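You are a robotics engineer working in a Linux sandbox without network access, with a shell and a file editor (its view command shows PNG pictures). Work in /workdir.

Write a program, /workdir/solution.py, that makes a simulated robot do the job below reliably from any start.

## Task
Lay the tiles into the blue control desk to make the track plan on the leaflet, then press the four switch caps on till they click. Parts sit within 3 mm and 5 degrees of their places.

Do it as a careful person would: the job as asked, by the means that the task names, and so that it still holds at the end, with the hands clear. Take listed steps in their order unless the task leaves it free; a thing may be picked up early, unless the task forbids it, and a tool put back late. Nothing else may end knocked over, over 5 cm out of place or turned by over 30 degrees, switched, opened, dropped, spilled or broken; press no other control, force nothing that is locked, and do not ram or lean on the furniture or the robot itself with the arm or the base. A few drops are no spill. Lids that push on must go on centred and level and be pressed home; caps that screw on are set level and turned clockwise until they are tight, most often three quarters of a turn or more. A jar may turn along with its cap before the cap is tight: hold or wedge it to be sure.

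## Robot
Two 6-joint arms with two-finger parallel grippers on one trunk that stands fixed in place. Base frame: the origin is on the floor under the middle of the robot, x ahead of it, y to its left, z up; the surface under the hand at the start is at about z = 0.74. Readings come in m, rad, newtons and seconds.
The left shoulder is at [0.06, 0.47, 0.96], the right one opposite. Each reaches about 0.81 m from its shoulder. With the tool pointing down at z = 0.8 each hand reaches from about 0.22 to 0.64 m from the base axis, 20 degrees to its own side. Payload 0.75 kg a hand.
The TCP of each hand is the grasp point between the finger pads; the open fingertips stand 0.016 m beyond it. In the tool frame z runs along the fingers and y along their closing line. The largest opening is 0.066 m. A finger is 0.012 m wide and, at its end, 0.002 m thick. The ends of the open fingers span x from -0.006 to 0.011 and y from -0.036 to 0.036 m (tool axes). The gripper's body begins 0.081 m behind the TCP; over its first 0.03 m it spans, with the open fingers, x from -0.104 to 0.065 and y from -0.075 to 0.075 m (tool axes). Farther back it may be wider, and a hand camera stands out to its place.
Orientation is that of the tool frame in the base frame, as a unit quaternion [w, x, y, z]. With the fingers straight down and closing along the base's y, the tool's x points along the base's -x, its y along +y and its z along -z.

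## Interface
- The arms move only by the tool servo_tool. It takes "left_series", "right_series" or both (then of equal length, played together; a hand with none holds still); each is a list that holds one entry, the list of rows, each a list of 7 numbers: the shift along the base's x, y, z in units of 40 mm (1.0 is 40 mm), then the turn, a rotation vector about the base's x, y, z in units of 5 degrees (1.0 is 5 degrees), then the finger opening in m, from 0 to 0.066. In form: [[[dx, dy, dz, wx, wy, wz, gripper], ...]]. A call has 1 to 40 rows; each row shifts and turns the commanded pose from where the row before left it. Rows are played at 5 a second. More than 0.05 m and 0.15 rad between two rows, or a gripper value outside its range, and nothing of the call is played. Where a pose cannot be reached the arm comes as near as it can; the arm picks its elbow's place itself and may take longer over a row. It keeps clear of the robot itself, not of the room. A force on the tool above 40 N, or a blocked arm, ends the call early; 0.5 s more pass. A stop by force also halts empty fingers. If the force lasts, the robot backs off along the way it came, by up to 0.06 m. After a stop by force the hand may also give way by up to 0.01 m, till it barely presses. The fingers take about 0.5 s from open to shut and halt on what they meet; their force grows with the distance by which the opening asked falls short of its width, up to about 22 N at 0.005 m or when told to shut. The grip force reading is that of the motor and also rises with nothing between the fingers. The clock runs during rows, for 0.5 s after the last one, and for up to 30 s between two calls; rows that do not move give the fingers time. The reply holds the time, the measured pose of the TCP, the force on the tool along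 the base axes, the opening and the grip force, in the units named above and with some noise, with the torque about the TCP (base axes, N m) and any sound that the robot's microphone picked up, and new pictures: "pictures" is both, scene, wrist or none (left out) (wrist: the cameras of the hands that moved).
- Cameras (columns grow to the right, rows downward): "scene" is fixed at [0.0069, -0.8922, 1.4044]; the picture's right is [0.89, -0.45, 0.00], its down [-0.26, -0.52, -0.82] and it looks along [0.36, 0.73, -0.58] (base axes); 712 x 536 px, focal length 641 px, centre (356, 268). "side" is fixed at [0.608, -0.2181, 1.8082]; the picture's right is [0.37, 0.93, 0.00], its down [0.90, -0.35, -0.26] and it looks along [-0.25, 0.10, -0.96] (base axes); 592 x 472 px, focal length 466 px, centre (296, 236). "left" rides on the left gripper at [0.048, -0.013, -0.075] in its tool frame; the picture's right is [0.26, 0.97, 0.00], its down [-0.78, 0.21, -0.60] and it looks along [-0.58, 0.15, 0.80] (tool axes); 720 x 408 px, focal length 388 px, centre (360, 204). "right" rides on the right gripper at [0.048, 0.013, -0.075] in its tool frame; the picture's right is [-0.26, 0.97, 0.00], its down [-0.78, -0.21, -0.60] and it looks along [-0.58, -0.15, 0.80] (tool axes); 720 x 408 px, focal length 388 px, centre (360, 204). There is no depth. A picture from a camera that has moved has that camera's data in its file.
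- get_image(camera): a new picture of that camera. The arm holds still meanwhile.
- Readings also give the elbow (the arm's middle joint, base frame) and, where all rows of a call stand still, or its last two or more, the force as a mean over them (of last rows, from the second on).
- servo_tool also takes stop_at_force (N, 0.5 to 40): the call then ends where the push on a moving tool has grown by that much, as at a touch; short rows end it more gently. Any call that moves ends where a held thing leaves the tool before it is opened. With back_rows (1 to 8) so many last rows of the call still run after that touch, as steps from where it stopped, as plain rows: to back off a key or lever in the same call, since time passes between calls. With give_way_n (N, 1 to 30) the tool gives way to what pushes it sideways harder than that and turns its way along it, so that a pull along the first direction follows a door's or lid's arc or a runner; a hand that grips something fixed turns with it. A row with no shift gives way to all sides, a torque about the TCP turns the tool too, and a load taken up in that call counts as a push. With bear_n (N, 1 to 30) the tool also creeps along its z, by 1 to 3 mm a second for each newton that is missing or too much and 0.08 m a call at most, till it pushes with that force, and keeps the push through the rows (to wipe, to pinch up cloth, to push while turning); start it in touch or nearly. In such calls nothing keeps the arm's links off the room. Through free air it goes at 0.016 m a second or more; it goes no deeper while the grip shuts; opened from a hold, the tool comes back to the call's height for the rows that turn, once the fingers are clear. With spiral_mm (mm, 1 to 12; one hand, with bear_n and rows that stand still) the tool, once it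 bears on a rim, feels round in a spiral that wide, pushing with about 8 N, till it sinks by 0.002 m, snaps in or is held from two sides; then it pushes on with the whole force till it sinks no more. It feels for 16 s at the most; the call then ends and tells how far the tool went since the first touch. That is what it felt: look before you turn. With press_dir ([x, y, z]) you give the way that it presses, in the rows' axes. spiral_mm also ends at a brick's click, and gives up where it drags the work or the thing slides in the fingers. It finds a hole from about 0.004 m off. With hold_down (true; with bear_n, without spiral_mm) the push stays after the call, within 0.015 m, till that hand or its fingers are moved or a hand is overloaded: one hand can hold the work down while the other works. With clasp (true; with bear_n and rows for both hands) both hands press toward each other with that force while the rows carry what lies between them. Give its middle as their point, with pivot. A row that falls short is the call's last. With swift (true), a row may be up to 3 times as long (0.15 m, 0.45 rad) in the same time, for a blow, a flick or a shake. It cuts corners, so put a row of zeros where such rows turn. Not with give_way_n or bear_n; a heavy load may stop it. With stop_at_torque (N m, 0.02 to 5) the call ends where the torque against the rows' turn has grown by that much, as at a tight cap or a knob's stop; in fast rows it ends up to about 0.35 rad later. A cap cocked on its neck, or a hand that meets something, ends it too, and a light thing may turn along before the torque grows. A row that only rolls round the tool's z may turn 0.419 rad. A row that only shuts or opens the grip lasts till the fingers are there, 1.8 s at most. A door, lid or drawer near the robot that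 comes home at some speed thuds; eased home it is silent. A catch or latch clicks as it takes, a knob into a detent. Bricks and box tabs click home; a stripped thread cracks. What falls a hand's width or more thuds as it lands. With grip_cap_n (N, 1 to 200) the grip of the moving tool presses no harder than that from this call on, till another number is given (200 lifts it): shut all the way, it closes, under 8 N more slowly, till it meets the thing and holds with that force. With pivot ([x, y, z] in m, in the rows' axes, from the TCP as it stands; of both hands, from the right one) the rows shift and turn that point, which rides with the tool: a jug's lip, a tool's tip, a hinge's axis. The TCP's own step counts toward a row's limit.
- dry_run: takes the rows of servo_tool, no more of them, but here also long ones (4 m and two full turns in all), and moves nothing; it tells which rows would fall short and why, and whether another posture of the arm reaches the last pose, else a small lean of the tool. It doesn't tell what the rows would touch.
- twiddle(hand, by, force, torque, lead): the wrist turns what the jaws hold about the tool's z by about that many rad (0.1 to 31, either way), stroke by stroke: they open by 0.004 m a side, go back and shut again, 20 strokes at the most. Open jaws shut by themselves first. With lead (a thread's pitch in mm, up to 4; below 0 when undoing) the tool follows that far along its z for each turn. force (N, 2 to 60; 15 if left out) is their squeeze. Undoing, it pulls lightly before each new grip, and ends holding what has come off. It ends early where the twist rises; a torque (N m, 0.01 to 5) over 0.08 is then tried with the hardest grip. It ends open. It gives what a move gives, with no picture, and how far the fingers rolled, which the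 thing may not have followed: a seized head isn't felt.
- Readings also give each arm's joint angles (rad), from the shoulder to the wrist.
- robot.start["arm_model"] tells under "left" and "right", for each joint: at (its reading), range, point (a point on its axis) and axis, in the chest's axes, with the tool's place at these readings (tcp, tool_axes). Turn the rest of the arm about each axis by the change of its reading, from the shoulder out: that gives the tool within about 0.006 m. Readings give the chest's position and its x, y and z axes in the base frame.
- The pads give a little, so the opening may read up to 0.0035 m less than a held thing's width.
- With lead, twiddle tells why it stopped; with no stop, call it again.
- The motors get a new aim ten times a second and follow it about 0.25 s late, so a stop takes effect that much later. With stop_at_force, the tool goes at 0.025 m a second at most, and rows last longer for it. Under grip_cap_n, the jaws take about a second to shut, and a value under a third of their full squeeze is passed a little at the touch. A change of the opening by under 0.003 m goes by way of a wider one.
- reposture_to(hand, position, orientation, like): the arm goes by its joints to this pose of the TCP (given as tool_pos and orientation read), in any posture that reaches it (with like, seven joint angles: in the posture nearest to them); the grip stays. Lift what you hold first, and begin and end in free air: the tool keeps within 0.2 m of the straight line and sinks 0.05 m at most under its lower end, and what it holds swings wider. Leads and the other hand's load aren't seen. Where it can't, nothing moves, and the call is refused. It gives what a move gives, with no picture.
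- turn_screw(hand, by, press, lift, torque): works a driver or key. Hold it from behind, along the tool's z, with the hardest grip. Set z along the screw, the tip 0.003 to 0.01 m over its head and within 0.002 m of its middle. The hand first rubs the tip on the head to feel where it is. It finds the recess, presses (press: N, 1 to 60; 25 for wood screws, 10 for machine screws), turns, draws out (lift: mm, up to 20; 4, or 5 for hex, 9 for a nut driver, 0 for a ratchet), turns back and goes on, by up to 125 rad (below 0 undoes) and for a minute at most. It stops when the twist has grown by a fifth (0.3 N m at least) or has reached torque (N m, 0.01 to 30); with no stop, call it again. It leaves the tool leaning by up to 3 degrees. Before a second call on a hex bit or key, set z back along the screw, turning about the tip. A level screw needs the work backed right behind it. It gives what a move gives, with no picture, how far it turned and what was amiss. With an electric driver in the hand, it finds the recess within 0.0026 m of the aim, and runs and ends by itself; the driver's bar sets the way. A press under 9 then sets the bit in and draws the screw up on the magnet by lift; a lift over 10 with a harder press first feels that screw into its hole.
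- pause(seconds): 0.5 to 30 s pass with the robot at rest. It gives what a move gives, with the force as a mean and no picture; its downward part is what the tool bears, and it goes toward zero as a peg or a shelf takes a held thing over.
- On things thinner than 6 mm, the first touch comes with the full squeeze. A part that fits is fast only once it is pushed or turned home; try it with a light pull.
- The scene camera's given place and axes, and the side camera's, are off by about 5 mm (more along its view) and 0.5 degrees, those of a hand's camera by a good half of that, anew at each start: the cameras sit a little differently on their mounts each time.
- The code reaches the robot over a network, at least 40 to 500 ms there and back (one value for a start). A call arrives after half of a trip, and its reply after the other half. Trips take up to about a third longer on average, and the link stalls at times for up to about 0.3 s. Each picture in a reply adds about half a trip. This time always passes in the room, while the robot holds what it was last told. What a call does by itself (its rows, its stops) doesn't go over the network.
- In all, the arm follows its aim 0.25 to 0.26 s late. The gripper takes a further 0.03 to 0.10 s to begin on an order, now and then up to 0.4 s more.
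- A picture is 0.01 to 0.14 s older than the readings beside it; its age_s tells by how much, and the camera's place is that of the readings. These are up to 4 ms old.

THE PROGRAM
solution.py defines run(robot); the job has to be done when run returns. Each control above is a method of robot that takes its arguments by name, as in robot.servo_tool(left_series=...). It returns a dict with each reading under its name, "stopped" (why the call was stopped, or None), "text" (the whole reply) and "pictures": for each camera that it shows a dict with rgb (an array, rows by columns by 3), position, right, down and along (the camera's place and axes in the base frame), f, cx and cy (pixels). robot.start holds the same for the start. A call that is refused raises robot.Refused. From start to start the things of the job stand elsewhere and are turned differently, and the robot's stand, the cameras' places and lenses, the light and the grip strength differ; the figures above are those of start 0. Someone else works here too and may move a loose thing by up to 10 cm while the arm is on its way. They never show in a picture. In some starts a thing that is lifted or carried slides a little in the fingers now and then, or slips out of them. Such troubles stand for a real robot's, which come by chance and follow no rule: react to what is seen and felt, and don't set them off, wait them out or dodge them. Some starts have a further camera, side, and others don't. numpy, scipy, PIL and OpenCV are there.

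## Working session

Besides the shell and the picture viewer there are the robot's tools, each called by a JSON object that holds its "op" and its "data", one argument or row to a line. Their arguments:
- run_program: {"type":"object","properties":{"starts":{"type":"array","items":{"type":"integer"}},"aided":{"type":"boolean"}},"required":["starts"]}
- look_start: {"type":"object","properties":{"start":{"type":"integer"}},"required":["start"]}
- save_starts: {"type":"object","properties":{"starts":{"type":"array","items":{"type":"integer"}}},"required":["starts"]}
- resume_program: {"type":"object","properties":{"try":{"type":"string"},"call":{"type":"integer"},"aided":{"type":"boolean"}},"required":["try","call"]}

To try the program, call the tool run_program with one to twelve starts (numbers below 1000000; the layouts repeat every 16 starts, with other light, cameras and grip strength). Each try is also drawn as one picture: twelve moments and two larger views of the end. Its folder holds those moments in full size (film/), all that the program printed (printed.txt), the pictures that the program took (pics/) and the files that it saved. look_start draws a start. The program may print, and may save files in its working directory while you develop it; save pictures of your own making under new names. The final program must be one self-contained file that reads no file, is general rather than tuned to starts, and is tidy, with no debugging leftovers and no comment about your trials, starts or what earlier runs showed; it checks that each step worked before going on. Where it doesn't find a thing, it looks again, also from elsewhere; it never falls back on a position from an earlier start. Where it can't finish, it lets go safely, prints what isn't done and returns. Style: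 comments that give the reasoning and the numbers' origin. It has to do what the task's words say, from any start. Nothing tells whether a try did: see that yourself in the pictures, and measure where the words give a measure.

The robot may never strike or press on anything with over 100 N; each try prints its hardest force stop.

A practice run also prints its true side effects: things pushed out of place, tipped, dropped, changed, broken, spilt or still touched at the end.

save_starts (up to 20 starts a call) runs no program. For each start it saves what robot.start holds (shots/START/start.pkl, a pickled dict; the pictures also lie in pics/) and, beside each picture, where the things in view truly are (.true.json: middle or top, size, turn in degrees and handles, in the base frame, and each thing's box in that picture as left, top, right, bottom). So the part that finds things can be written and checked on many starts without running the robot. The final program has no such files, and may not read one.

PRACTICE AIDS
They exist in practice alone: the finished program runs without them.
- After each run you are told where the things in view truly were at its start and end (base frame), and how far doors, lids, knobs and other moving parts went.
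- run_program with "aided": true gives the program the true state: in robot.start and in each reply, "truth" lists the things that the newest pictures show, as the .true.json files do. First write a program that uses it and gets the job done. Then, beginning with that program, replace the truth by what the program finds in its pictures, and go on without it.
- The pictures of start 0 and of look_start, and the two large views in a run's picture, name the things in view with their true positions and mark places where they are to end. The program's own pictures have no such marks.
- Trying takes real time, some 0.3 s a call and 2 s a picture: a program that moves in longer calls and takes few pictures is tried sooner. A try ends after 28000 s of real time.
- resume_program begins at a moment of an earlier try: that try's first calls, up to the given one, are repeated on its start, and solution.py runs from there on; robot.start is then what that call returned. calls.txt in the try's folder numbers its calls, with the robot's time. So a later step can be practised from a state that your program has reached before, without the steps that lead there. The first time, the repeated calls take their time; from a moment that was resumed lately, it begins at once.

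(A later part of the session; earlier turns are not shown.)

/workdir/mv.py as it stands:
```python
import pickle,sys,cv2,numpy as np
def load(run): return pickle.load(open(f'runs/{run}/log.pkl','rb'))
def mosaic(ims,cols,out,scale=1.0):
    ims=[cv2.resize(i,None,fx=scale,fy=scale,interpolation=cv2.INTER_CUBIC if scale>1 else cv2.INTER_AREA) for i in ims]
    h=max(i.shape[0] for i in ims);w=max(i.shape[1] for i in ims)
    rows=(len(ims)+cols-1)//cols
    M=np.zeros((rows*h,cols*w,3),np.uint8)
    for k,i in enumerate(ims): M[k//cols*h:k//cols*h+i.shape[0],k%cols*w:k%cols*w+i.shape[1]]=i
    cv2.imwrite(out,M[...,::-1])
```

```bash
cd /workdir && cat src/70_scene.py
```

```text
# ---------------------------------------------------------------- knowing where things are

class Stuck(Exception):
    """The job cannot go on."""


GAZE = np.array([-0.46, 0.0, 0.89])     # in the tool's frame: from the camera out between the fingertips
TABLE_GRID = np.array([(x, y, TABLE_Z + TILE_HEIGHT - DESK_TOP)     # in the desk's frame
                       for x in np.arange(-0.5, 0.56, 0.02) for y in np.arange(-0.24, 0.33, 0.02)])


def gazing_at(target, distance, yaw, tilt):
    """The tool's pose whose camera has the target between the fingers, about that far off."""
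    rotation = tool_rotation(yaw, tilt)
    return make_pose(rotation, target - rotation @ GAZE * (distance - 0.09))


def shows_well(view, camera, points):
    """At which points a whole tile would show, near and steeply enough, from this camera pose."""
    room = cv2.distanceTransform(view.clear, cv2.DIST_L2, 3)
    seen, rays = apply(invert(camera), points), camera[:3, 3] - points
    distance = np.linalg.norm(rays, axis=1)
    return ((sample(room, view.project(seen)[None])[0] * seen[:, 2] / view.focal > 1.5 * TILE_HALF)
            & (distance < 0.42) & (rays[:, 2] > 0.7 * distance))


class Scene:
    """The arms, the desk and the parts, as the hand cameras have seen them."""

    def __init__(self, robot):
        self.calibration = Calibration(robot.start, {hand: Chain(robot.start, hand) for hand in HANDS})
        self.room = Room()
        self.arms = [Arm(robot, hand, self.calibration, self.room) for hand in reversed(HANDS)]
        self.active = None
        self.loose = []         # parts with their poses in the base frame
        self.fitted = []        # parts with their poses in the desk's frame
        self.open_views = {}    # for each arm a view with its fingers wide open

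    @property
    def desk(self):
        return self.room.desk

    def all_parts(self):
        return self.loose + [Part(part.kind, self.desk @ part.pose) for part in self.fitted]

    @staticmethod
    def parking(arm):
        """High before the arm's own shoulder and a little outward, beyond the other arm's reach."""
        turn = rot_z(math.copysign(15 * DEG, arm.chain.shoulder[1]))
        return make_pose(turn @ DOWN, arm.chain.shoulder + turn @ (0.26, 0, 0.05))

    def use(self, arm):
        """Only one arm is over the table at a time."""
        if self.active not in (None, arm):
            self.active.travel(self.parking(self.active))
        self.active = arm

    def look_from(self, arm, tool):
        self.use(arm)
        with contextlib.suppress(Halted):
            arm.travel(tool)
        return arm.look()

    def calibrate(self):
        for arm in self.arms:
            arm.opening = WIDE_OPEN
            arm.go_directly(self.parking(arm))
            self.sight_fingers(arm, arm.look())
        self.discover_desk()
        views = []
        for arm in sorted(self.arms, key=lambda arm: arm is not self.active):
            views += self.calibrate_arm(arm)
            side = -np.sign(arm.chain.shoulder[1])
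            tools = self.gazes(arm, apply(self.desk, (side * LEAFLET[0] / 2, 0.17, 0)))
            if len(tools):
                views.append(self.look_from(arm, tools[abs(arm.angles_for(tools)[:, [3, 5]]).sum(1).argmin()]))
        for view in views:
            next(arm for arm in self.arms if arm.hand == view.hand).place_view(view)
        self.room.find_leaflet(views)
        for view in views:
            self.notice(view)

    def gazes(self, arm, target):
        """Poses for looking at a target that are safe for an arm which is some centimetres off."""
        tools = np.array([gazing_at(target, distance, yaw * DEG, tilt * DEG) for distance in (0.24, 0.3, 0.36)
                          for yaw in range(0, 360, 20) for tilt in range(-20, 51, 10)])
        return tools[(arm.strain(tools) < 0.3) & (self.room.clearance(tools) > 0.04) & (tools[:, 2, 3] > CRUISE_Z)]

    def sight_fingers(self, arm, view):
        view.uncover()
        fit = search_fit(view, finger_edges(view.opening), invert(self.calibration.mount(arm.hand)),
                         spread_of(3, 3, 0.3, 0.3), radii=(20, 10, 4, 2))
        note("fingers", arm.hand, "%.2f" % fit.quality)  # DEV
        if fit.quality > 0.75:
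            self.calibration.add(view, fit, of_desk=False)
            self.open_views[arm] = view
        arm.place_view(view)

    def discover_desk(self):
        """Look down on the table from the height at which the hands start, till the desk shows."""
        right, left = self.arms
        for arm, x, y in ((right, 0.35, -0.12), (right, 0.35, -0.3), (right, 0.3, -0.02), (right, 0.3, -0.5),
                          (left, 0.35, 0.05), (left, 0.35, 0.25)):
            if self.active not in (None, arm):
                self.active.go_directly(self.parking(self.active))
            self.active = arm
            arm.go_directly(make_pose(tool_rotation(0, 5 * DEG), (x, y, TABLE_Z + 0.29)))
            view = arm.look()
            fit = self.match_desk(view, find_desk(view, (0.15, 0.75, y - 0.35, y + 0.35), np.arange(0, 180, 4) * DEG))
            note("discover", "%.2f %.2f" % (fit.quality, fit.visible), to_vector(view.camera @ fit.pose))  # DEV
            if fit.quality > 0.85 and fit.visible > 0.5:
                self.calibration.expect_desk(view.camera @ fit.pose)
                self.calibrate_by(view, fit)
                return
        raise Stuck("the control desk was not found")

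    def calibrate_by(self, view, fit):
        self.calibration.add(view, fit, of_desk=True)
        self.room.desk = self.room.anchor = self.calibration.desk

    def fit_desk(self, view, guess, spread, held=None, tries=3):
        """Fit what shows of the desk, and of the prints that lie in it, near this pose."""
        edges = np.vstack([DESK_EDGES] + [moved_edges(part.pose, PRINT_EDGES[part.kind])
                                          for part in self.fitted if is_tile(part.kind)])
        eye = apply(invert(guess), view.camera[:3, 3])
        others = [Part(part.kind, invert(guess) @ part.pose) for part in self.loose + ([held] if held else [])]
        for part in self.fitted + others:
            edges = edges[~behind(eye, edges[:, :3], shifted(part.pose, -0.1 * MM * UP),
                                  half_of(part.kind) + 2 * MM, height_of(part.kind))]
        return search_fit(view, edges, invert(view.camera) @ guess, spread, tries=tries)

    def match_desk(self, view, rough, held=None):
        """The pockets also match one place along or half a turn round, so all these are tried."""
        fits = [self.fit_desk(view, rough @ level_pose(x * PITCH, y * PITCH, 0, yaw), spread_of(4, 12, 3, 2), held)
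                for x, y in ((0, 0), (1, 0), (-1, 0), (0, 1), (0, -1)) for yaw in (0, math.pi)]
        return max(fits, key=lambda fit: fit.quality * min(fit.visible, 0.4))

    def seek_desk(self, view, held=None):
        """Fit the desk in a view of all of it, even if it isn't quite where it is expected."""
        fit = self.fit_desk(view, self.desk, spread_of(4, 4, 1, 1), held)
        if fit.quality < 0.8:
            x, y = self.desk[:2, 3]
            yaws = yaw_of(self.desk) + np.arange(-45, 46, 3) * DEG
            other = self.match_desk(view, find_desk(view, (x - 0.25, x + 0.25, y - 0.25, y + 0.25), yaws), held)
            return max(fit, other, key=lambda fit: fit.quality)
        return fit

    def calibrate_arm(self, arm):
        """Look at the desk from five postures that differ as much as they can."""
        tools, views = self.gazes(arm, self.desk[:3, 3]), []
        postures = arm.angles_for(tools) * (3, 2, 2, 1, 1.5, 0.7)
        novelty, sightings = 100 + tools[:, 2, 3], 0
        for _ in range(min(10, len(tools))):
            choice = novelty.argmax()
            novelty = np.minimum(novelty, np.linalg.norm(postures - postures[choice], axis=1))
            view = self.look_from(arm, tools[choice])
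            views.append(view)
            if sightings == 0 or arm not in self.open_views:
                self.sight_fingers(arm, view)
            fit = self.seek_desk(view)
            note("calib", arm.hand, "%.2f %.2f" % (fit.quality, fit.visible), show(invert(self.desk) @ view.camera @ fit.pose))  # DEV
            if fit.quality > 0.8 and abs(yaw_of(invert(self.desk) @ view.camera @ fit.pose)) < 20 * DEG:
                self.calibrate_by(view, fit)
                sightings += 1
            if sightings >= 5 and arm in self.open_views:
                note("values", self.calibration.values * 1000)  # DEV
                return views
        raise Stuck(f"the {arm.hand} hand's camera could not be calibrated")

    def track_desk(self, view, held=None):
        """Take the desk's pose from this very view, which cancels what the calibration misses.

        Tells whether the desk showed about where it had been.
        """
        fit = self.fit_desk(view, self.desk, spread_of(3, 0.7, 0.25, 1), held, tries=12)
        note("  desk", "%.2f" % fit.quality, fit.count, show(invert(self.desk) @ view.camera @ fit.pose), "anchor", show(invert(self.room.anchor) @ view.camera @ fit.pose))  # DEV
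        found = fit.quality > 0.65 and fit.count > 40
        if found:
            self.room.desk = view.camera @ fit.pose
        return found

    def survey_desk(self, arm, held=None):
        """Look at the whole desk; held is a part with its pose in the tool's frame."""
        tools = self.gazes(arm, self.desk[:3, 3])
        cameras = (tools @ self.calibration.mount(arm.hand))[:, :3, 3] - self.desk[:3, 3]
        slant = np.linalg.norm(cameras[:, :2], axis=1) + np.linalg.norm(cameras, axis=1)
        for tool in tools[np.argsort(slant + 0.03 * abs(arm.angles_for(tools) - arm.q).sum(1))[:15:5]]:
            view = self.look_from(arm, tool)
            carried_part = held and Part(held.kind, arm.tool @ held.pose)
            fit = self.seek_desk(view, carried_part)
            note("  survey", "%.2f" % fit.quality, fit.count, show(invert(self.desk) @ view.camera @ fit.pose))  # DEV
            if fit.quality > 0.7:
                seen = view.camera @ fit.pose
                self.room.desk = level_pose(*seen[:2, 3], self.room.anchor[2, 3], yaw_of(seen))
                self.track_desk(view, carried_part)
                return view
        raise Stuck("the control desk is no longer found")

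    def measure(self, view, kind, pose, spread):
        """The part's pose if it shows near this one."""
        clear = view.clear.copy()
        if is_tile(kind):
            self.cover_switches(view, pose)
        guess = invert(view.camera) @ pose
        fit = search_fit(view, edges_of(kind), guess, spread, enough=0.75)
        part = (name_tile if is_tile(kind) else name_cap)(view, view.camera @ fit.pose)
        view.clear = clear
        note("  measure", kind, "%.2f %.2f" % (fit.quality, fit.visible), part and part.kind, np.round(LAST[1:], 3).tolist(), show(invert(guess) @ fit.pose))  # DEV
        return part.pose if fit.quality > 0.55 and part and part.kind == kind else None

    def cover_switches(self, view, tile):
        """Leave out of the view the pins and caps that stand higher than this tile's top."""
        posts = [(pin, 3.5 * MM) for pin in PINS] + [(part.pose, CAP_RADIUS) for part in self.fitted
                                                     if not is_tile(part.kind)]
        for pose, radius in posts:
            top = self.desk @ pose
            if top[2, 3] > tile[2, 3]:
                points = [(x, y, z) for x, y in disc(radius) for z in (0, tile[2, 3] - top[2, 3])]
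                seen = apply(invert(view.camera) @ top, points)
                view.cover(seen[cv2.convexHull(np.float32(view.project(seen)), returnPoints=False)[:, 0]], 2)

    def notice(self, view):
        """Bring the list of loose parts up to date with what this view shows."""
        grid = apply(self.desk, TABLE_GRID)
        shown = grid[view.shows(view.pixels_of(grid)) & (np.linalg.norm(grid - view.camera[:3, 3], axis=1) < 0.45)]
        if len(shown) == 0:
            return
        (x0, y0, _), (x1, y1, _) = shown.min(0) - 0.03, shown.max(0) + 0.03
        found = []
        for part in itertools.chain(find_tiles(view, (x0, x1, y0, y1)), find_caps(view, (x0, x1, y0, y1))):
            if (self.room.in_sight(view.camera[:3, 3], part.pose[None, :3, 3])[0]
                    and self.room.desk_distance(part.pose[:3, 3] - UP) > 0
                    and all(apart(part.pose, other.pose) > half_of(other.kind) for other in found)):
                found.append(part)
        self.loose = [part for part in self.loose
                      if not shows_well(view, view.camera, part.pose[None, :3, 3])[0]
                      and all(apart(part.pose, other.pose) > 20 * MM for other in found)] + found
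        note("notice", [(p.kind, (p.pose[:2, 3] * 1000).round().tolist()) for p in found], len(self.loose))  # DEV

    def search(self, kinds, near=None, looks=16):
        """Look over the table, always where least has been seen, till parts of these kinds are known."""
        grid = apply(self.desk, TABLE_GRID)
        grid = grid[np.minimum(self.room.furniture_distance(grid), self.room.desk_distance(grid)) > CAP_RADIUS]
        centre, width = (self.desk, 0.35) if near is None else (near, 0.08)
        interest = 1 / (1 + (np.linalg.norm(grid[:, :2] - centre[:2, 3], axis=1) / width) ** 4)
        viewpoints = []
        for _ in range(looks):
            known = [part.kind for part in self.loose]
            if all(known.count(kind) >= kinds.count(kind) for kind in kinds):
                return
            viewpoints = viewpoints or self.viewpoints(grid)
            gains = [interest[shown].sum() * (2 if arm is self.active else 1) for arm, _, shown in viewpoints]
            arm, tool, shown = viewpoints.pop(int(np.argmax(gains)))
            arm.opening = WIDE_OPEN
            self.notice(self.look_from(arm, tool))
            interest[shown] *= 0.02

    def viewpoints(self, grid):
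        """Easy poses for looking at the table, each with the points of the grid that it shows."""
        random = np.random.default_rng(len(self.calibration.sightings))
        tools = np.array([gazing_at(target, random.uniform(0.26, 0.36), random.uniform(-math.pi, math.pi),
                                    random.uniform(0, 35) * DEG) for target in random.choice(grid, 1000)])
        viewpoints = []
        for arm in self.arms:
            for tool in tools[(arm.strain(tools) < 0.1) & (tools[:, 2, 3] > CRUISE_Z)][:200]:
                camera = tool @ self.calibration.mount(arm.hand)
                shown = np.flatnonzero(shows_well(self.open_views[arm], camera, grid))
                viewpoints.append((arm, tool, shown[self.room.in_sight(camera[:3, 3], grid[shown])]))
        return viewpoints
```

```bash
cd /workdir && cat src/80_job.py
```

```text
# ---------------------------------------------------------------- planning a grip

TILTS = np.arange(-45, 46, 5) * DEG
DETOUR = 3.0                # the strain that is worth setting a part down and gripping it anew
REACH_GAPS = (8.5 * MM, 4 * MM)     # between finger and part before the grip: as a rule, and in a crowd
RELEASE_GAP = 4 * MM        # how far each finger opens to let go
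TIP = np.array([3.8, 0, 16]) * MM   # midway between the fingertips, in the tool's frame
# The end of a finger: the corners of its tip and its outer corners 12, 24 and 40 mm up.
FINGER_END = np.array([(-1, 0, 16), (9, 0, 16), (-1, 2, 16), (9, 2, 16), (-5, 5, 4), (11, 7, 4),
                       (-10, 8, -8), (14, 12, -8), (-17, 16, -24), (17, 19, -24)]) * MM


def grip_depth(kind):
    """How far the fingertips reach down a part's side.

    A tile is held high up, so that its foot is in the pocket before they meet its neighbours.
    """
    return 6.5 * MM if is_tile(kind) else 11 * MM


def grips_of(kind):
    """The tool's poses in the part's frame, and the strain that their tilt counts for."""
    depth, grips = grip_depth(kind), []
    turns = range(4) if is_tile(kind) else [0]
    for turn, tilt in itertools.product(turns, TILTS):
        rotation = tool_rotation(turn * 90 * DEG, tilt)
        position = -rotation @ (TIP - (0, 0, 0.4 * depth))
        position[2] = -depth - (FINGER_END @ rotation[2]).min()
        grips.append(make_pose(rotation, position))
    return np.array(grips), np.tile(((TILTS - 3 * DEG) / (30 * DEG)) ** 2, len(turns))


def like_poses(kind, pose):
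    """The poses in which a part looks as it does in this one."""
    step = 90 * SAME_AFTER.get(kind, 4) if is_tile(kind) else 15
    return np.array([pose @ level_pose(0, 0, 0, turn * DEG) for turn in range(0, 360, step)])


class Plan:
    """The best way to take a part toward its goal: by which arm, with what grip and finger gap.

    No arm reaches everything in every turn, so there are also spots on the table where the
    part can be set down and gripped anew, each with the strain of the way on from there.
    """

    def __init__(self, scene, part, goal, random):
        self.scene, self.part, self.goal = scene, part, goal
        self.others = [other for other in scene.all_parts() if other is not part]
        self.spots = self.free_spots()
        grips, tilted = grips_of(part.kind)
        tools = like_poses(part.kind, part.pose)[:, None] @ grips
        tight = np.array([8 * np.maximum(1 - self.finger_room(tools, gap) / (3 * MM), 0) + 1.5 * rank
                          for rank, gap in enumerate(REACH_GAPS)])
        taking = np.array([self.strain(arm, tools) + tight.min(0) + tilted + 0.1 * (arm is not scene.active)
                           for arm in scene.arms])
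        placing = np.array([self.goal_strain(arm, grips).min(0) + tilted for arm in scene.arms])[:, None]
        resting = np.array([self.strain(arm, self.spots[:, None] @ grips) + 0.5 * tilted for arm in scene.arms])
        self.onward = DETOUR + (resting + placing).min((0, 2))
        total = taking + np.minimum(placing, (resting + self.onward[:, None]).min(1, keepdims=True))
        arm, like, grip = np.unravel_index((total + random(total.shape)).argmin(), total.shape)
        self.total, self.arm = total[arm, like, grip], scene.arms[arm]
        self.grip, self.gap = invert(part.pose) @ tools[like, grip], REACH_GAPS[tight[:, like, grip].argmin()]
        note("plan", part.kind, self.arm.hand, "turn", like, grip // len(TILTS), "tilt %.0f" % (TILTS[grip % len(TILTS)] / DEG), "total %.2f direct %.2f" % (self.total, (taking + placing).min()), "gap", self.gap)  # DEV

    def strain(self, arm, tools):
        """The arm's strain in these poses and above them; infinite where the hand's body has no room."""
        strain = np.maximum(arm.strain(tools), arm.strain(at_cruise(tools)))
        easy = np.isfinite(strain)
        room = (self.distance(carried(tools[easy], BODY_BALLS[:, :3])) - BODY_BALLS[:, 3]).min(-1)
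        strain[easy] += np.where(room < 0, np.inf, 2 * np.maximum(1 - room / (8 * MM), 0))
        return strain

    def distance(self, points):
        """From the table, the desk with its pins, and the other parts."""
        local = apply(invert(self.scene.desk), points)
        return np.min([points[..., 2] - TABLE_Z, self.scene.room.desk_distance(points)]
                      + [box_distance(local - pin[:3, 3], (-5 * MM, -5 * MM, -FAR), (5 * MM, 5 * MM, 0)) for pin in PINS]
                      + [part_distance(part, points) for part in self.others], axis=0)

    def finger_room(self, tools, gap):
        one = FINGER_END + (0, half_of(self.part.kind) + gap, 0)
        return self.distance(carried(tools, np.vstack([one, one * (1, -1, 1)]))).min(-1)

    def goal_strain(self, arm, grips):
        """For each of the goal's like poses and each grip."""
        tools = like_poses(self.goal.kind, self.scene.desk @ self.goal.pose)[:, None] @ grips
        return self.strain(arm, tools) + 0.4 * (self.finger_room(tools, RELEASE_GAP) < MM)

    def free_spots(self):
        """Poses on the bare table, away from its edge, where both arms reach best."""
        room, kind = self.scene.room, self.part.kind
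        grid = apply(room.anchor, TABLE_GRID[TABLE_GRID[:, 1] > -0.19])
        grid[:, 2] = TABLE_Z + height_of(kind)
        free = np.min([room.desk_distance(grid), room.furniture_distance(grid) - 0.04]
                      + [part_distance(part, grid) for part in self.others], axis=0)
        stretch = np.max([np.linalg.norm((grid - arm.chain.shoulder)[:, :2], axis=1) for arm in self.scene.arms], axis=0)
        stretch[free < 1.4 * half_of(kind) + 14 * MM] = np.inf
        spots = []
        for _ in range(6):
            spot = grid[stretch.argmin()]
            stretch[np.linalg.norm(grid - spot, axis=1) < 0.035] = np.inf
            spots += [level_pose(*spot, turn * DEG) for turn in range(0, 360, 15)]
        return np.array(spots)


# ---------------------------------------------------------------- doing the job

def in_place(kind, pose, place):
    """Whether a part sits within two thirds of the 3 mm and 5 degrees that are allowed."""
    offs = [to_vector(invert(like) @ pose) for like in like_poses(kind, place)]
    turns = slice(3, 6) if is_tile(kind) else slice(3, 5)
    return any(np.linalg.norm(off[:3]) < 2 * MM and np.linalg.norm(off[turns]) < 3.3 * DEG for off in offs)


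class Job:
    def __init__(self, robot):
        self.scene = Scene(robot)
        self.random = np.random.default_rng(0)
        # The goals: parts with their poses in the desk's frame.
        self.tiles = [Part(kind, cell_pose(row, column) @ level_pose(0, 0, TILE_SEAT, turns * 90 * DEG))
                      for row, entries in enumerate(PLAN) for column, (kind, turns) in enumerate(entries)]
        self.caps = [Part(kind, shifted(cell_pose(row, column), UP * CAP_SEAT)) for kind, row, column in CAP_PLAN]

    def undone(self):
        return [goal for goal in self.tiles + self.caps if goal not in self.scene.fitted]

    @staticmethod
    def hover(arm, tool):
        """A pose over this one from which the camera has what lay between the fingers in full view."""
        ways = [tool[:3, :3] @ (GAZE * share + UP * (1 - share)) for share in (0.8, 0.5, 0.25, 0)] + [UP]
        tools = np.array([shifted(tool, way / way[2] * 40 * MM) for way in ways if abs(way[2]) > 0.6])
        return tools[np.minimum(arm.strain(tools), 99).round().argmin()]

    def pick(self, plan):
        """Grip the part; give its pose in the tool's frame, or None if it isn't held."""
        scene, arm, part, kind = self.scene, plan.arm, plan.part, plan.part.kind
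        scene.use(arm)
        arm.opening = WIDE_OPEN
        arm.travel(self.hover(arm, part.pose @ plan.grip))
        view = arm.look()
        pose = scene.measure(view, kind, part.pose, spread_of(5, 3, 0.5, 3 if is_tile(kind) else 0.1))
        if pose is None:
            scene.loose.remove(part)
            scene.notice(view)
            return None
        change, part.pose = to_vector(invert(part.pose) @ pose), pose
        if np.linalg.norm(change[:3]) > 10 * MM or np.linalg.norm(change[3:]) > 6 * DEG:
            return None
        tool, opening = pose @ plan.grip, 2 * (half_of(kind) + plan.gap)
        arm.opening = opening
        arm.move(shifted(tool, UP * grip_depth(kind) + arm.slope(10 * MM)))
        if arm.lower(TIP, apply(tool, TIP), plumb=4 * MM, step=7 * MM) < 2 * MM:
            arm.set_fingers(0)
            note("  width %.1f" % (arm.width * 1000), show(invert(tool) @ arm.tool))  # DEV
            if arm.holds(kind):
                pose = scene.measure(arm.look(), kind, arm.tool @ invert(plan.grip), spread_of(1.5, 1.5, 0.7, 1))
                if pose is not None:
                    scene.loose.remove(part)
                    return invert(arm.tool) @ pose
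            arm.set_fingers(opening)
        arm.rise(25 * MM)
        return None

    def carry(self, plan, held):
        """Take the held part to its goal or to a spot on the way there; give where it was put."""
        scene, arm, goal, kind = self.scene, plan.arm, plan.goal, plan.part.kind
        likes = like_poses(kind, goal.pose)
        pinned = any(apart(pin, goal.pose) < MM for pin in PINS)
        # How high over its seat the part is when its underside meets the pin or the pocket's mouth.
        mouth = PIN_HEIGHT * pinned + height_of(kind) - goal.pose[2, 3]
        for attempt in range(10):
            grip = invert(held)
            strains = np.r_[np.minimum(plan.goal_strain(arm, grip[None])[:, 0], 200) + 300 * (attempt >= 6),
                            np.minimum(plan.strain(arm, plan.spots @ grip), 100) + np.minimum(plan.onward, 50)]
            choice = strains.argmin()
            home = choice < len(likes)
            note("carry", kind, "choice", choice, len(likes), "%.2f" % strains[choice])  # DEV
            place = scene.desk @ likes[choice] if home else plan.spots[choice - len(likes)]
            plumb = mouth if home else 0.0
            above = shifted(place @ grip, UP * plumb + arm.slope(30 * MM))
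            if apart(arm.tool, above) > 15 * MM:
                arm.travel(at_cruise(above))
            arm.move(above)
            view = arm.look()
            pose = scene.measure(view, kind, arm.tool @ held, spread_of(1.5, 1.5, 1.5, 1))
            if pose is None:
                pose = scene.measure(view, kind, arm.tool @ held, spread_of(5, 4, 12, 3))
            if not arm.holds(kind):
                raise Halted(f"the {kind} has slipped out")
            if pose is not None:
                slid, held = to_vector(invert(arm.tool @ held) @ pose), invert(arm.tool) @ pose
                if np.linalg.norm(slid[:3]) > 4 * MM or np.linalg.norm(slid[3:]) > 5 * DEG:
                    continue
            if home:
                if not scene.track_desk(view, Part(kind, arm.tool @ held)):
                    scene.survey_desk(arm, Part(kind, held))
                    continue
                place = scene.desk @ likes[choice]
            arm.move(shifted(place @ invert(held), UP * plumb + arm.slope(17 * MM)))
            if not home:
                bottom = -UP * height_of(kind)
                arm.lower(apply(held, bottom), apply(place, bottom) - UP * 3 * MM, plumb=0, step=5 * MM)
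                return arm.tool @ held
            if self.insert(plan, held, place, mouth):
                return place
            arm.rise((place @ invert(held))[2, 3] + mouth + 20 * MM - arm.tool[2, 3])
        raise Stuck(f"the {kind} doesn't stay put in the fingers")

    @staticmethod
    def insert(plan, held, place, mouth):
        """Lower the held part till pocket or pin guide it well; tell whether it went that deep."""
        arm, kind = plan.arm, plan.part.kind
        # The fingers need room to open.  A cap is let go before it meets its catch.
        shorts = np.arange(0 if is_tile(kind) else 2, 12, 0.5) * MM
        room = plan.finger_room(np.array([shifted(place @ invert(held), UP * short) for short in shorts]), RELEASE_GAP)
        short = shorts[np.minimum(room, 0.2 * MM).argmax()]
        bottom = -UP * height_of(kind)
        point, target = apply(held, bottom), apply(place, bottom) + UP * short
        height = arm.lower(point, target, plumb=mouth - short, step=4.5 * MM)
        note("  lowered: short %.1f left %.1f" % (short * 1000, height * 1000), show(invert(place) @ arm.tool @ held))  # DEV
        # Halted on a rim, the part is pressed lightly and then rubbed round till it drops in.
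        for radius in (0, 2.5 * MM, 4 * MM):
            if height < 2.5 * MM:
                break
            arm.relax()
            arm.press(point, 3)
            if radius:
                arm.rub(point, radius)
            note("  RUB %.1f" % (radius * 1000), show(invert(place) @ arm.tool @ held))  # DEV
            if arm.height_over(point, target) < height - 1.5 * MM:
                height = arm.lower(point, np.r_[apply(arm.tool, point)[:2], target[2]], plumb=FAR, step=4.5 * MM)
                note("  lowered: left %.1f" % (height * 1000), show(invert(place) @ arm.tool @ held))  # DEV
        return height < 2.5 * MM and np.linalg.norm((apply(arm.tool, point) - target)[:2]) < 5 * MM

    def let_go(self, arm, kind):
        """Open, rise and look at what was set down."""
        arm.relax()
        arm.set_fingers(2 * (half_of(kind) + RELEASE_GAP))
        return self.step_back(arm)

    def step_back(self, arm):
        hover = self.hover(arm, arm.tool)
        arm.rise(25 * MM)
        arm.opening = WIDE_OPEN
        arm.move(hover)
        return arm.look()

    def press_on(self, arm, pose, force):
        """Press on a part's top with the shut fingertips, till it clicks or this force is reached."""
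        clicks, rotation = arm.clicks, arm.tool[:3, :3]
        tip = TIP - (np.clip(rotation[2, 0] * 20, -3, 3) * MM, 0, 0)        # toward its lower corner
        arm.opening = 0
        for height in (30 * MM, 15 * MM):
            arm.move(make_pose(rotation, pose[:3, 3] - rotation @ tip + arm.slope(height)))
        arm.lower(tip, pose[:3, 3], plumb=2 * MM, step=4.5 * MM)
        for _ in range(round(force / 3)):
            if arm.clicks > clicks or arm.height_over(tip, pose[:3, 3]) < -12 * MM:
                break
            arm.press(tip, 3)
            note("  PRESS", (apply(arm.tool, tip) - pose[:3, 3]) * 1000)  # DEV
        arm.relax()
        return self.step_back(arm)

    def finish(self, arm, goal, place, clicks):
        """Let go, see where the part lies, and press it home if it is on its way in."""
        scene, kind = self.scene, goal.kind
        view = self.let_go(arm, kind)
        for pressed in range(3):
            if apart(place, scene.desk @ goal.pose) < PITCH / 2:
                if not scene.track_desk(view, Part(kind, place)):
                    view = scene.survey_desk(arm)
                place = make_pose(place[:3, :3], (scene.desk @ goal.pose)[:3, 3])
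            pose = scene.measure(view, kind, place, spread_of(2, 3, 3 if is_tile(kind) else 0.7, 2))
            if pose is None:
                pose = scene.measure(view, kind, shifted(place, UP * 4 * MM), spread_of(3, 5, 8, 4))
            if pose is None:
                return
            seat = scene.desk @ goal.pose
            if in_place(kind, pose, seat) and (is_tile(kind) or arm.clicks > clicks or pressed == 2):
                scene.fitted.append(goal)
                return
            if apart(pose, seat) > 3 * MM or pressed == 2:
                scene.loose.append(Part(kind, pose))
                return
            # A cap clicks at about 10 N.
            view = self.press_on(arm, pose, 6 if is_tile(kind) else 21)

    def fit(self, goal):
        """Bring one part to its goal, in as many goes as that takes."""
        scene, last_seen = self.scene, None
        for attempt in range(10):
            note("== step", goal.kind, attempt)  # DEV
            scene.search([other.kind for other in self.undone() if other.kind == goal.kind], near=last_seen)
            # What has failed more than once is tried in another way.
            plans = [Plan(scene, part, goal, lambda shape: self.random.uniform(0, max(attempt - 2, 0), shape))
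                     for part in scene.loose if part.kind == goal.kind]
            plan = min(plans, key=lambda plan: plan.total, default=None)
            if plan is None or plan.total == math.inf:
                return
            arm, last_seen, clicks = plan.arm, plan.part.pose, plan.arm.clicks
            try:
                held = self.pick(plan)
                if held is not None:
                    last_seen = self.carry(plan, held)
                    self.finish(arm, goal, last_seen, clicks)
            except Halted as halt:
                note("HALTED", halt, arm.width, arm.tool[:3, 3] * 1000)  # DEV
                last_seen = arm.tool
                arm.set_fingers(WIDE_OPEN)
                arm.rise(30 * MM)
                scene.notice(arm.look())
            if goal in scene.fitted:
                return

    def inspect(self):
        """Look at the whole desk, and no longer count as fitted what isn't in its place."""
        scene = self.scene
        view = scene.survey_desk(scene.active)
        for goal in list(scene.fitted):
            place = scene.desk @ goal.pose
            pose = scene.measure(view, goal.kind, place, spread_of(1, 0.7, 0.7, 1))
            if pose is None or not in_place(goal.kind, pose, place):
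                note("AMISS", goal.kind)  # DEV

    def do(self):
        self.scene.calibrate()
        self.scene.search([goal.kind for goal in self.undone()])
        for goals in (self.tiles, self.caps):
            for goal in goals:
                self.fit(goal)
            self.inspect()
        self.scene.use(None)


def run(robot):
    job = Job(robot)
    job.do()
    print("not done:", [goal.kind for goal in job.undone()])
```

```bash
cd /workdir && cat pm.py rp.py jl.py t21.py ed.py; ls runs; ls runs/012_start11 | head -20
```

```text
import sys,glob,cv2
from mv import mosaic
def picfiles(run):
    fs=[f for f in glob.glob(f'/workdir/runs/{run}/pics/*.png' if '_' in run else f'/workdir/runs/{run}*/pics/*.png') if int(f.split('/')[-1].split('_')[0])>0]
    return sorted(fs,key=lambda f:int(f.split('/')[-1].split('_')[0]))
def pic(run,n):
    im=cv2.imread(picfiles(run)[int(n)-1])[...,::-1].copy(); cv2.putText(im,str(n),(5,20),0,0.7,(255,0,255),2); return im
if __name__=='__main__':
    run=sys.argv[1]; ns=sys.argv[2:]
    mosaic([pic(run,n) for n in ns],min(len(ns),2) if len(ns)<=6 else 3,'v/m.png',1.0 if len(ns)<=6 else 0.66)
"""replay(run) -> (globals of that run's solution, list of views with .tool,.p,.c; job)"""
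from dev import *
import os
from pm import picfiles
def calls(run):
    f=open(glob.glob(f'/workdir/runs/{run}/log.pkl')[0],'rb');o=[]
    while True:
        try:o.append(pickle.load(f))
        except EOFError:return o
class End(BaseException): pass
class Replay:
    class Refused(Exception): pass
    def __init__(s,run,upto):
        s.C=calls(run);s.i=0;s.files=picfiles(run+'/');s.upto=upto
        s.start=s.C[0][2]
        for c,p in s.start['pictures'].items(): p['rgb']=cv2.imread(f'/workdir/runs/{run}/pics/000_{c}.png')[...,::-1].copy()
    def __getattr__(s,name):
        def call(**kw):
            s.i+=1
            if s.i>=min(len(s.C),s.upto+1): raise End()
            n,k,r,p=s.C[s.i]; assert n==name and k.keys()==kw.keys(),(s.i,n,name,k.keys(),kw.keys())
            r=dict(r); r['pictures']={c:dict(pp,rgb=cv2.imread(s.files[p-1])[...,::-1].copy()) for c,pp in r['pictures'].items()}
            return r
        return call
def replay(run,upto=10**9,patch=None):
    g={}; exec(compile(open(f'/workdir/runs/{run}/solution.py').read(),'sol','exec'),g)
    g['_STATE']['file']='/tmp/dbg_replay.txt'; open('/tmp/dbg_replay.txt','w')
    jobs=[]; J=g['Job'].__init__
    def init(s,*a): jobs.append(s); J(s,*a)
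    g['Job'].__init__=init
    if patch: patch(g)
    try: g['main'](g['Recorder'](Replay(run,upto)))
    except End: pass
    return g,jobs[0]
from dev import *
g=loadsrc('10'); globals().update(g)
def calls(run):
    f=open(glob.glob(f'runs/{run}/log.pkl')[0],'rb');o=[]
    while True:
        try:o.append(pickle.load(f))
        except EOFError:return o
def series(run,hand):
    C=calls(run); st=C[0][2]; ch=Chain(st,hand)
    def rd(r): return make_pose(Rotation.from_quat(np.roll(r[hand+"_orientation"],-1)).as_matrix(),r[hand+"_tool_pos"])
    aim=rd(st); out=[]
    for i,(n,kw,r,p) in enumerate(C):
        if hand+'_series' not in kw: continue
        rows=np.array(kw[hand+'_series'][0])
        for x in rows:
            aim=make_pose(Rotation.from_rotvec(x[3:6]*5*DEG).as_matrix()@aim[:3,:3],aim[:3,3]+x[:3]*.04)
        q=ch.inverse(rd(r)); tool,pts,axes=ch.links(q)
        F=np.array(r[hand+'_wrist_force']);M=np.array(r[hand+'_wrist_torque'])
        tau=(np.cross(pts[3]-pts,F)*axes).sum(1)+axes@M
        out.append(dict(i=i,t=r['time_s'],aim=ch.inverse(aim),q=q,tau=tau,n=len(rows),turn=abs(rows[:,3:6]).sum()>0,bear='bear_n' in kw,len=np.linalg.norm(rows[:,:3].sum(0))*40,z=tool[2,3]))
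    return out
if __name__=='__main__':
    np.set_printoptions(precision=1,suppress=True,linewidth=200,formatter={'float':lambda x:'%5.1f'%x})
    S=series(sys.argv[1],sys.argv[2]);a,b=map(int,sys.argv[3:5])
    for p,s in zip(S,S[1:]):
        if a<=s['i']<=b: print(s['i'],'T' if s['turn'] else 'B' if s['bear'] else ' ','%2d'%s['n'],'da',np.clip((s['aim']-p['aim'])[[0,1,2,4]]*1000,-99,99),'dq',np.clip((s['q']-p['q'])[[0,1,2,4]]*1000,-99,99),'lag',(s['aim']-s['q'])*1000,'tau',s['tau'][:3],'z %.1f'%(s['z']*1000))
from jl import *
import re
np.set_printoptions(precision=1,suppress=True,linewidth=200)
out={}
for s in (0,1,2,3,4,5,6,9,10,11,12,13):
    run=f'012_start{s}'
    for hand in HANDS if 0 else ('left','right'):
        S=series(run,hand); out[s,hand]=S
        R=[]
        for p,n in zip(S,S[1:]):
            R.append(np.r_[n['turn'],(n['q']-p['q'])[:3]*1000,n['tau'][:3],n['z'],n['q'][1]])
        R=np.array(R); f=R[:,0]==0
        def st(m,c): return '%5.1f+-%.1f'%(np.median(R[m,c]),1.48*np.median(abs(R[m,c]-np.median(R[m,c])))) if m.sum()>2 else '    -     '
        print(s,hand[0],'sh down',st(f&(R[:,2]>3),5),'up',st((R[:,2]<-10)&(R[:,2]>-90),5),'| el +',st(f&(R[:,3]>4)&(R[:,5]>-2.5),6),'-',st((R[:,3]<-4)&(R[:,3]>-90)&(R[:,5]>-2.5),6),'| waist +',st((R[:,1]>2)&(R[:,1]<90),4),'-',st((R[:,1]<-2)&(R[:,1]>-90),4))
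pickle.dump(out,open('v/series012.pkl','wb'))
def sub(p,*pairs):
    p='/workdir/src/'+p;s=open(p).read()
    for a,b in pairs:
        assert a in s,(p,a);s=s.replace(a,b)
    open(p,'w').write(s)
002_start0
003_start0
003_start16
004_start10
004_start12
004_start15
004_start3
004_start6
004_start8
005_start0
006_start0
007_start1
008_start1
009_start1
009_start2
009_start3
010_start1
010_start2
010_start4
010_start6
011_start1
011_start2
011_start4
011_start6
012_start0
012_start1
012_start10
012_start11
012_start12
012_start13
012_start2
012_start3
012_start4
012_start5
012_start6
012_start9
calls.txt
dbg.txt
film
film.png
log.pkl
pics
printed.txt
solution.py
```

```bash
cd /workdir && grep -n HALTED runs/012_start11/dbg.txt | cut -c1-200; n=$(grep -n HALTED runs/012_start11/dbg.txt | head -1 | cut -d: -f1); sed -n "$((n-22)),$((n+40))p" runs/012_start11/dbg.txt | grep -v nudge | cut -c1-230
```

```text
308:c275 p53 491s HALTED stopped in row 10 (right hand): the held thing left the tool; the commanded pose is now the measured one 0.0 [ 552.2 -391.8  841.6]
c260 p50 467s   lowered: short 0.0 left 1.1 [0.  0.5 1.1] [-0.1 -0.3 -0.2]
c265 p51 473s   desk 0.98 317 [0.2 0.1 0.2] [ 0.1  0.1 -0.1] anchor [ 0.6  0.7 -0. ] [ 0.3 -0.3 -0.1]
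c265 p51 473s   measure signal 0.97 1.00 signal [0.034, 0.137, 0.927] [-0.1  0.4  0.2] [ 0.4  0.2 -0.1]
c265 p51 473s == step points 0
c265 p51 473s plan points left turn 0 3 tilt 25 total 4.43 direct inf gap 0.0085
c265 p51 473s plan points right turn 0 1 tilt 5 total 0.41 direct 0.41 gap 0.0085
c265 p51 473s travel right [ 511.9 -557.5  812.5] room 20
c266 p51 478s   arrived [ 2.2  5.  -0.2] [ 0.2 -0.6 -0. ]
c267 p52 479s   measure points 0.86 1.00 points [0.057, 0.168, 0.912] [ 2.2 -0.2  2.5] [-0.   0.1  0.3]
c273 p52 487s   width 44.2 [0.6 0.4 0.7] [ 0.7  0.3 -0.1]
c274 p53 488s   measure points 0.86 0.87 points [0.067, 0.174, 0.902] [0.  0.7 0.1] [ 0.2  0.5 -0.1]
c274 p53 488s carry points choice 0 1 0.40
c274 p53 488s travel right [446.  -80.5 848.5] room 20
c275 p53 491s   !! stopped in row 10 (right hand): the held thing left the tool; the commanded pose is now the measured one ['stopped in row 10 (right hand): the held thing left the tool; the commanded pose is now the measured one
c275 p53 491s HALTED stopped in row 10 (right hand): the held thing left the tool; the commanded pose is now the measured one 0.0 [ 552.2 -391.8  841.6]
c278 p54 495s notice [] 10
c278 p54 495s == step points 1
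c278 p54 495s travel right [ 518.2 -263.8  998.1] room 20
c279 p54 501s   arrived [  6.3   2.7 -14.6] [ 2.1 -1.7  0. ]
c280 p55 502s notice [('turntable', [457.0, -456.0]), ('blank', [585.0, -413.0]), ('black cap', [620.0, -472.0])] 10
c280 p55 502s travel right [ 646.3 -466.8 1019.8] room 20
c281 p55 506s   arrived [-15.1   2.3  11.5] [ 1.7 -1.8  0.5]
c282 p56 507s notice [('turntable', [458.0, -455.0]), ('blank', [586.0, -412.0]), ('black cap', [620.0, -469.0])] 10
c282 p56 507s travel right [ 335.3 -469.8 1021.9] room 20
c283 p56 516s   arrived [-6.1  2.9  1.5] [ 4.9 -2.9 -1.9]
c284 p57 517s notice [('turntable', [458.0, -457.0]), ('black cap', [623.0, -471.0])] 10
c284 p57 517s travel right [ 572.5 -346.6 1018.1] room 20
c285 p57 520s   arrived [-8.5 -2.1 12.1] [-0.8 -2.2 -0.9]
c286 p58 521s notice [('blank', [585.0, -412.0]), ('black cap', [620.0, -471.0]), ('black cap', [556.0, -148.0])] 10
c286 p58 521s travel right [ 355.3 -661.5  980.4] room 20
c287 p58 525s   arrived [-2.9  6.4 -4.3] [-0.8 -0.3  0.6]
c288 p59 526s notice [] 10
c288 p59 526s travel right [ 409.7 -239.6 1010.4] room 20
c289 p59 529s   arrived [ 0.8 -6.8  4.5] [ 1.6  0.3 -1. ]
c290 p60 530s notice [('mirrored points', [284.0, -162.0]), ('black cap', [556.0, -149.0])] 10
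c290 p60 530s travel right [ 580.7 -356.4  971.1] room 20
c291 p60 538s   arrived [ 0.9 -2.   6.4] [ 5.1 -2.7  2.7]
c292 p61 539s notice [('turntable', [458.0, -456.0]), ('blank', [585.0, -413.0]), ('black cap', [620.0, -471.0])] 10
c292 p61 539s travel right [ 561.9 -372.1  983.9] room 20
c293 p61 542s   arrived [1.9 2.3 4.1] [-0.2 -2.   0.4]
c294 p62 543s notice [('blank', [584.0, -412.0]), ('black cap', [620.0, -471.0]), ('black cap', [555.0, -148.0])] 10
c294 p62 543s travel right [ 377.6 -476.9 1022.3] room 20
c295 p62 548s   arrived [ 8.8  0.7 -5.7] [0.9 0.1 0.3]
c296 p63 548s notice [] 10
c296 p63 548s travel right [ 211.4   -8.3 1000.8] room 20
c297 p63 553s   arrived [-10.9  -2.    1. ] [ 0.6  0.5 -0.6]
c298 p64 554s notice [('straight', [348.0, 75.0]), ('green cap', [411.0, 84.0])] 10
c298 p64 554s travel right [ 561.2 -283.8  972.9] room 20
c299 p64 559s   arrived [-0.2  5.2  2.5] [ 1.9 -3.3 -1.3]
c300 p65 559s notice [('black cap', [555.0, -149.0])] 10
c300 p65 559s travel right [ 210.  -388.1 1032.9] room 20
c301 p65 563s   arrived [ 3.7 -3.8 -8.4] [ 3.6 -0.6  0.7]
c302 p66 564s notice [('mirrored points', [284.0, -163.0])] 10
c302 p66 564s travel right [ 311.1 -537.3 1010. ] room 20
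c303 p66 568s   arrived [4.9 2.1 6. ] [0.8 1.3 0.9]
```

```bash
cd /workdir && python3 pm.py 012_start11 54 55 56 61
```

```text
(no output)
```

View /workdir/v/m.png

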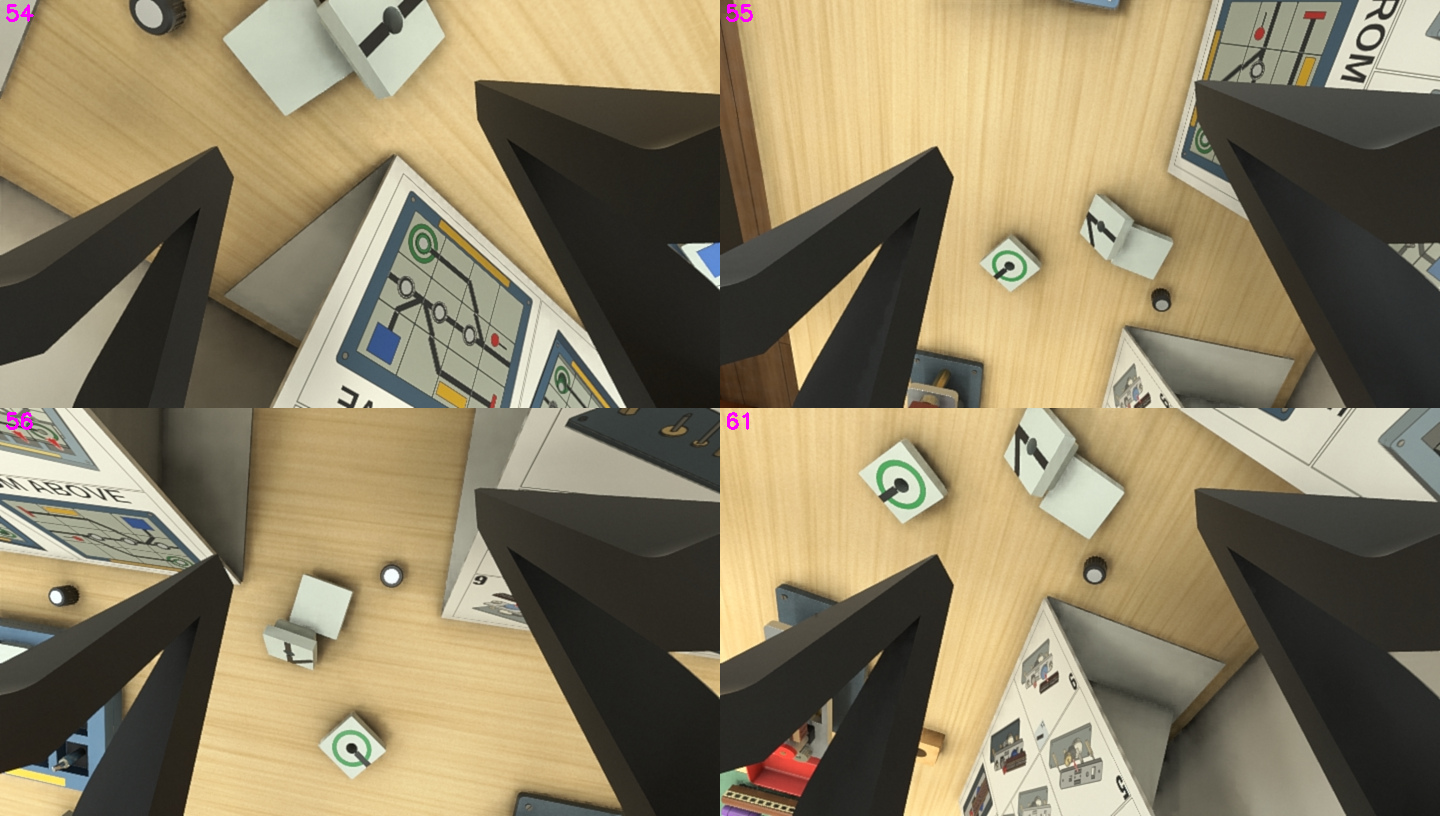

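```bash
cd /workdir && for s in 13 6; do n=$(grep -n HALTED runs/012_start$s/dbg.txt | head -1 | cut -d: -f1); sed -n "$((n-12)),$((n+30))p" runs/012_start$s/dbg.txt | grep -v -E 'nudge|arrived|travel' | cut -c1-200; echo; done; grep -E '== step|HALT' runs/012_start13/dbg.txt | cut -c1-60 | tr '\n' ';'
```

```text
c102 p31 254s   RUB 0.0 [-1.6  1.2 18.7] [-0.6  0.8 -0.1]
c107 p31 260s   lowered: left 8.9 [-0.1  0.7  8.9] [-0.6  1.  -0.1]
c110 p31 267s   RUB 2.5 [-2.1  0.4  5. ] [-0.9  1.7 -0.2]
c112 p31 269s   lowered: left 3.7 [-2.1 -0.2  3.7] [-0.9  1.7 -0.2]
c115 p31 274s   !! stopped in row 5 (left hand): the held thing left the tool; the commanded pose is now the measured one ['stopped in row 5 (left hand): the held thing left the tool; the commanded po
c115 p31 274s HALTED stopped in row 5 (left hand): the held thing left the tool; the commanded pose is now the measured one 0.0 [429.7 -16.  792. ]
c118 p32 278s notice [('points', [479.0, 101.0])] 14
c118 p32 278s == step platform 1
c121 p33 291s notice [('signal', [234.0, 6.0]), ('points', [482.0, 101.0]), ('straight', [311.0, 199.0]), ('black cap', [263.0, 133.0]), ('green cap', [378.0, 199.0])] 14
c123 p34 295s notice [('mirrored points', [224.0, -89.0]), ('signal', [233.0, 8.0]), ('straight', [310.0, 201.0]), ('black cap', [263.0, 134.0])] 14
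c126 p35 308s notice [('points', [466.0, -252.0]), ('black cap', [610.0, -321.0])] 14
c128 p36 316s notice [('turntable', [353.0, -374.0]), ('points', [465.0, -251.0]), ('curve', [291.0, -230.0]), ('mirrored points', [221.0, -91.0]), ('black cap', [437.0, -338.0])] 14
c131 p37 328s notice [('points', [484.0, 100.0]), ('curve', [561.0, 224.0]), ('engine shed', [455.0, 243.0]), ('green cap', [379.0, 198.0])] 14
c133 p38 337s notice [('straight', [310.0, 203.0]), ('black cap', [263.0, 137.0]), ('green cap', [378.0, 203.0])] 14
c135 p39 341s notice [('engine shed', [455.0, 245.0])] 14
c137 p40 349s notice [('mirrored points', [223.0, -89.0]), ('signal', [233.0, 8.0]), ('black cap', [262.0, 135.0])] 14

c54 p24 162s   measure buffer stop 0.98 1.00 buffer stop [0.038, 0.156, 0.9] [-0.8  0.7  1.7] [ 0.3 -0.1 -0. ]
c59 p24 168s   width 44.2 [ 0.2 -0.4 -0.3] [ 0.6 -0.4  0.4]
c60 p25 169s   measure buffer stop 1.00 0.87 buffer stop [0.06, 0.14, 0.895] [-0.1  0.1 -0.5] [ 0.5 -0.4  0.1]
c60 p25 169s carry buffer stop choice 22 1 5.48
c62 p25 176s   !! stopped in row 4 (right hand): the held thing left the tool; the commanded pose is now the measured one ['stopped in row 4 (right hand): the held thing left the tool; the commanded p
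c62 p25 176s HALTED stopped in row 4 (right hand): the held thing left the tool; the commanded pose is now the measured one 0.0 [344.9  80.9 816.4]
c65 p26 179s notice [('signal', [307.0, 17.0])] 15
c65 p26 179s == step buffer stop 1
c67 p27 186s notice [('signal', [307.0, 16.0]), ('platform', [545.0, 99.0]), ('buffer stop', [379.0, 139.0]), ('curve', [487.0, 183.0]), ('engine shed', [316.0, 194.0]), ('green cap', [447.0, 89.0])] 
c67 p27 186s plan buffer stop left turn 0 1 tilt 30 total 3.02 direct 3.02 gap 0.0085
c70 p28 195s   measure buffer stop 0.98 1.00 buffer stop [0.054, 0.153, 0.954] [ 0.9 -0.6  2.8] [ 0.4 -0.2  0.4]
c76 p28 202s   width 44.2 [-0.6 -0.7 -0.1] [-0.1  0.2 -0.2]
c77 p29 203s   measure buffer stop 1.00 0.86 buffer stop [0.06, 0.142, 0.955] [ 0.  -0.3  0.1] [ 0.3 -0.3  0.1]
c77 p29 203s carry buffer stop choice 0 1 1.13
c80 p30 212s   measure buffer stop 0.95 0.88 buffer stop [0.047, 0.129, 0.951] [ 0.  -0.1 -3.6] [2.6 0.5 0.2]
c80 p30 212s   desk 0.99 295 [0.3 2.2 1.5] [0.1 0.  0.2] anchor [0.3 2.2 1.5] [0.1 0.  0.2]
c86 p30 219s   lowered: short 0.0 left 13.7 [-2.1 -1.1 13.7] [-0.9  0.9 -0.1]
c88 p30 221s   RUB 0.0 [ 0.4 -0.2  8.5] [-0.8  0.7 -0.1]

c47 p20 159s == step buffer stop 0;c50 p21 167s == step buffer stop 1;c84 p27 223s == step platform 0;c115 p31 274s HALTED stopped in row 5 (left hand): the held ;c118 p32 278s == step platform 1;c156 p48 409s == step curve 0;c210 p53 503s == step engine shed 0;c234 p57 546s == step engine shed 1;c278 p62 623s == step signal 0;c303 p66 662s == step points 0;c438 p76 864s == step points 1;c511 p86 978s == step points 2;c597 p96 1108s == step points 3;c759 p106 1357s == step points 4;c944 p116 1635s == step points 5;c1087 p127 1862s == step points 6;c1096 p129 1880s HALTED stopped in row 16 (right hand):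 the ;c1099 p130 1885s == step points 7;c1145 p147 2024s == step points 8;c1191 p165 2170s HALTED stopped in row 32 (left hand): the h;c1194 p166 2174s == step points 9;c1233 p182 2314s == step points 0;c1269 p198 2444s == step mirrored points 0;c1303 p202 2499s == step blank 0;c1310 p203 2518s == step blank 1;c1356 p208 2591s == step curve 0;c1438 p218 2738s == step curve 1;c1503 p226 2851s == step curve 2;c1582 p235 2977s == step straight 0;c1718 p245 3197s == step straight 1;c1727 p247 3213s HALTED stopped in row 17 (left hand): the h;c1730 p248 3217s == step straight 2;c1768 p264 3345s == step turntable 0;
```

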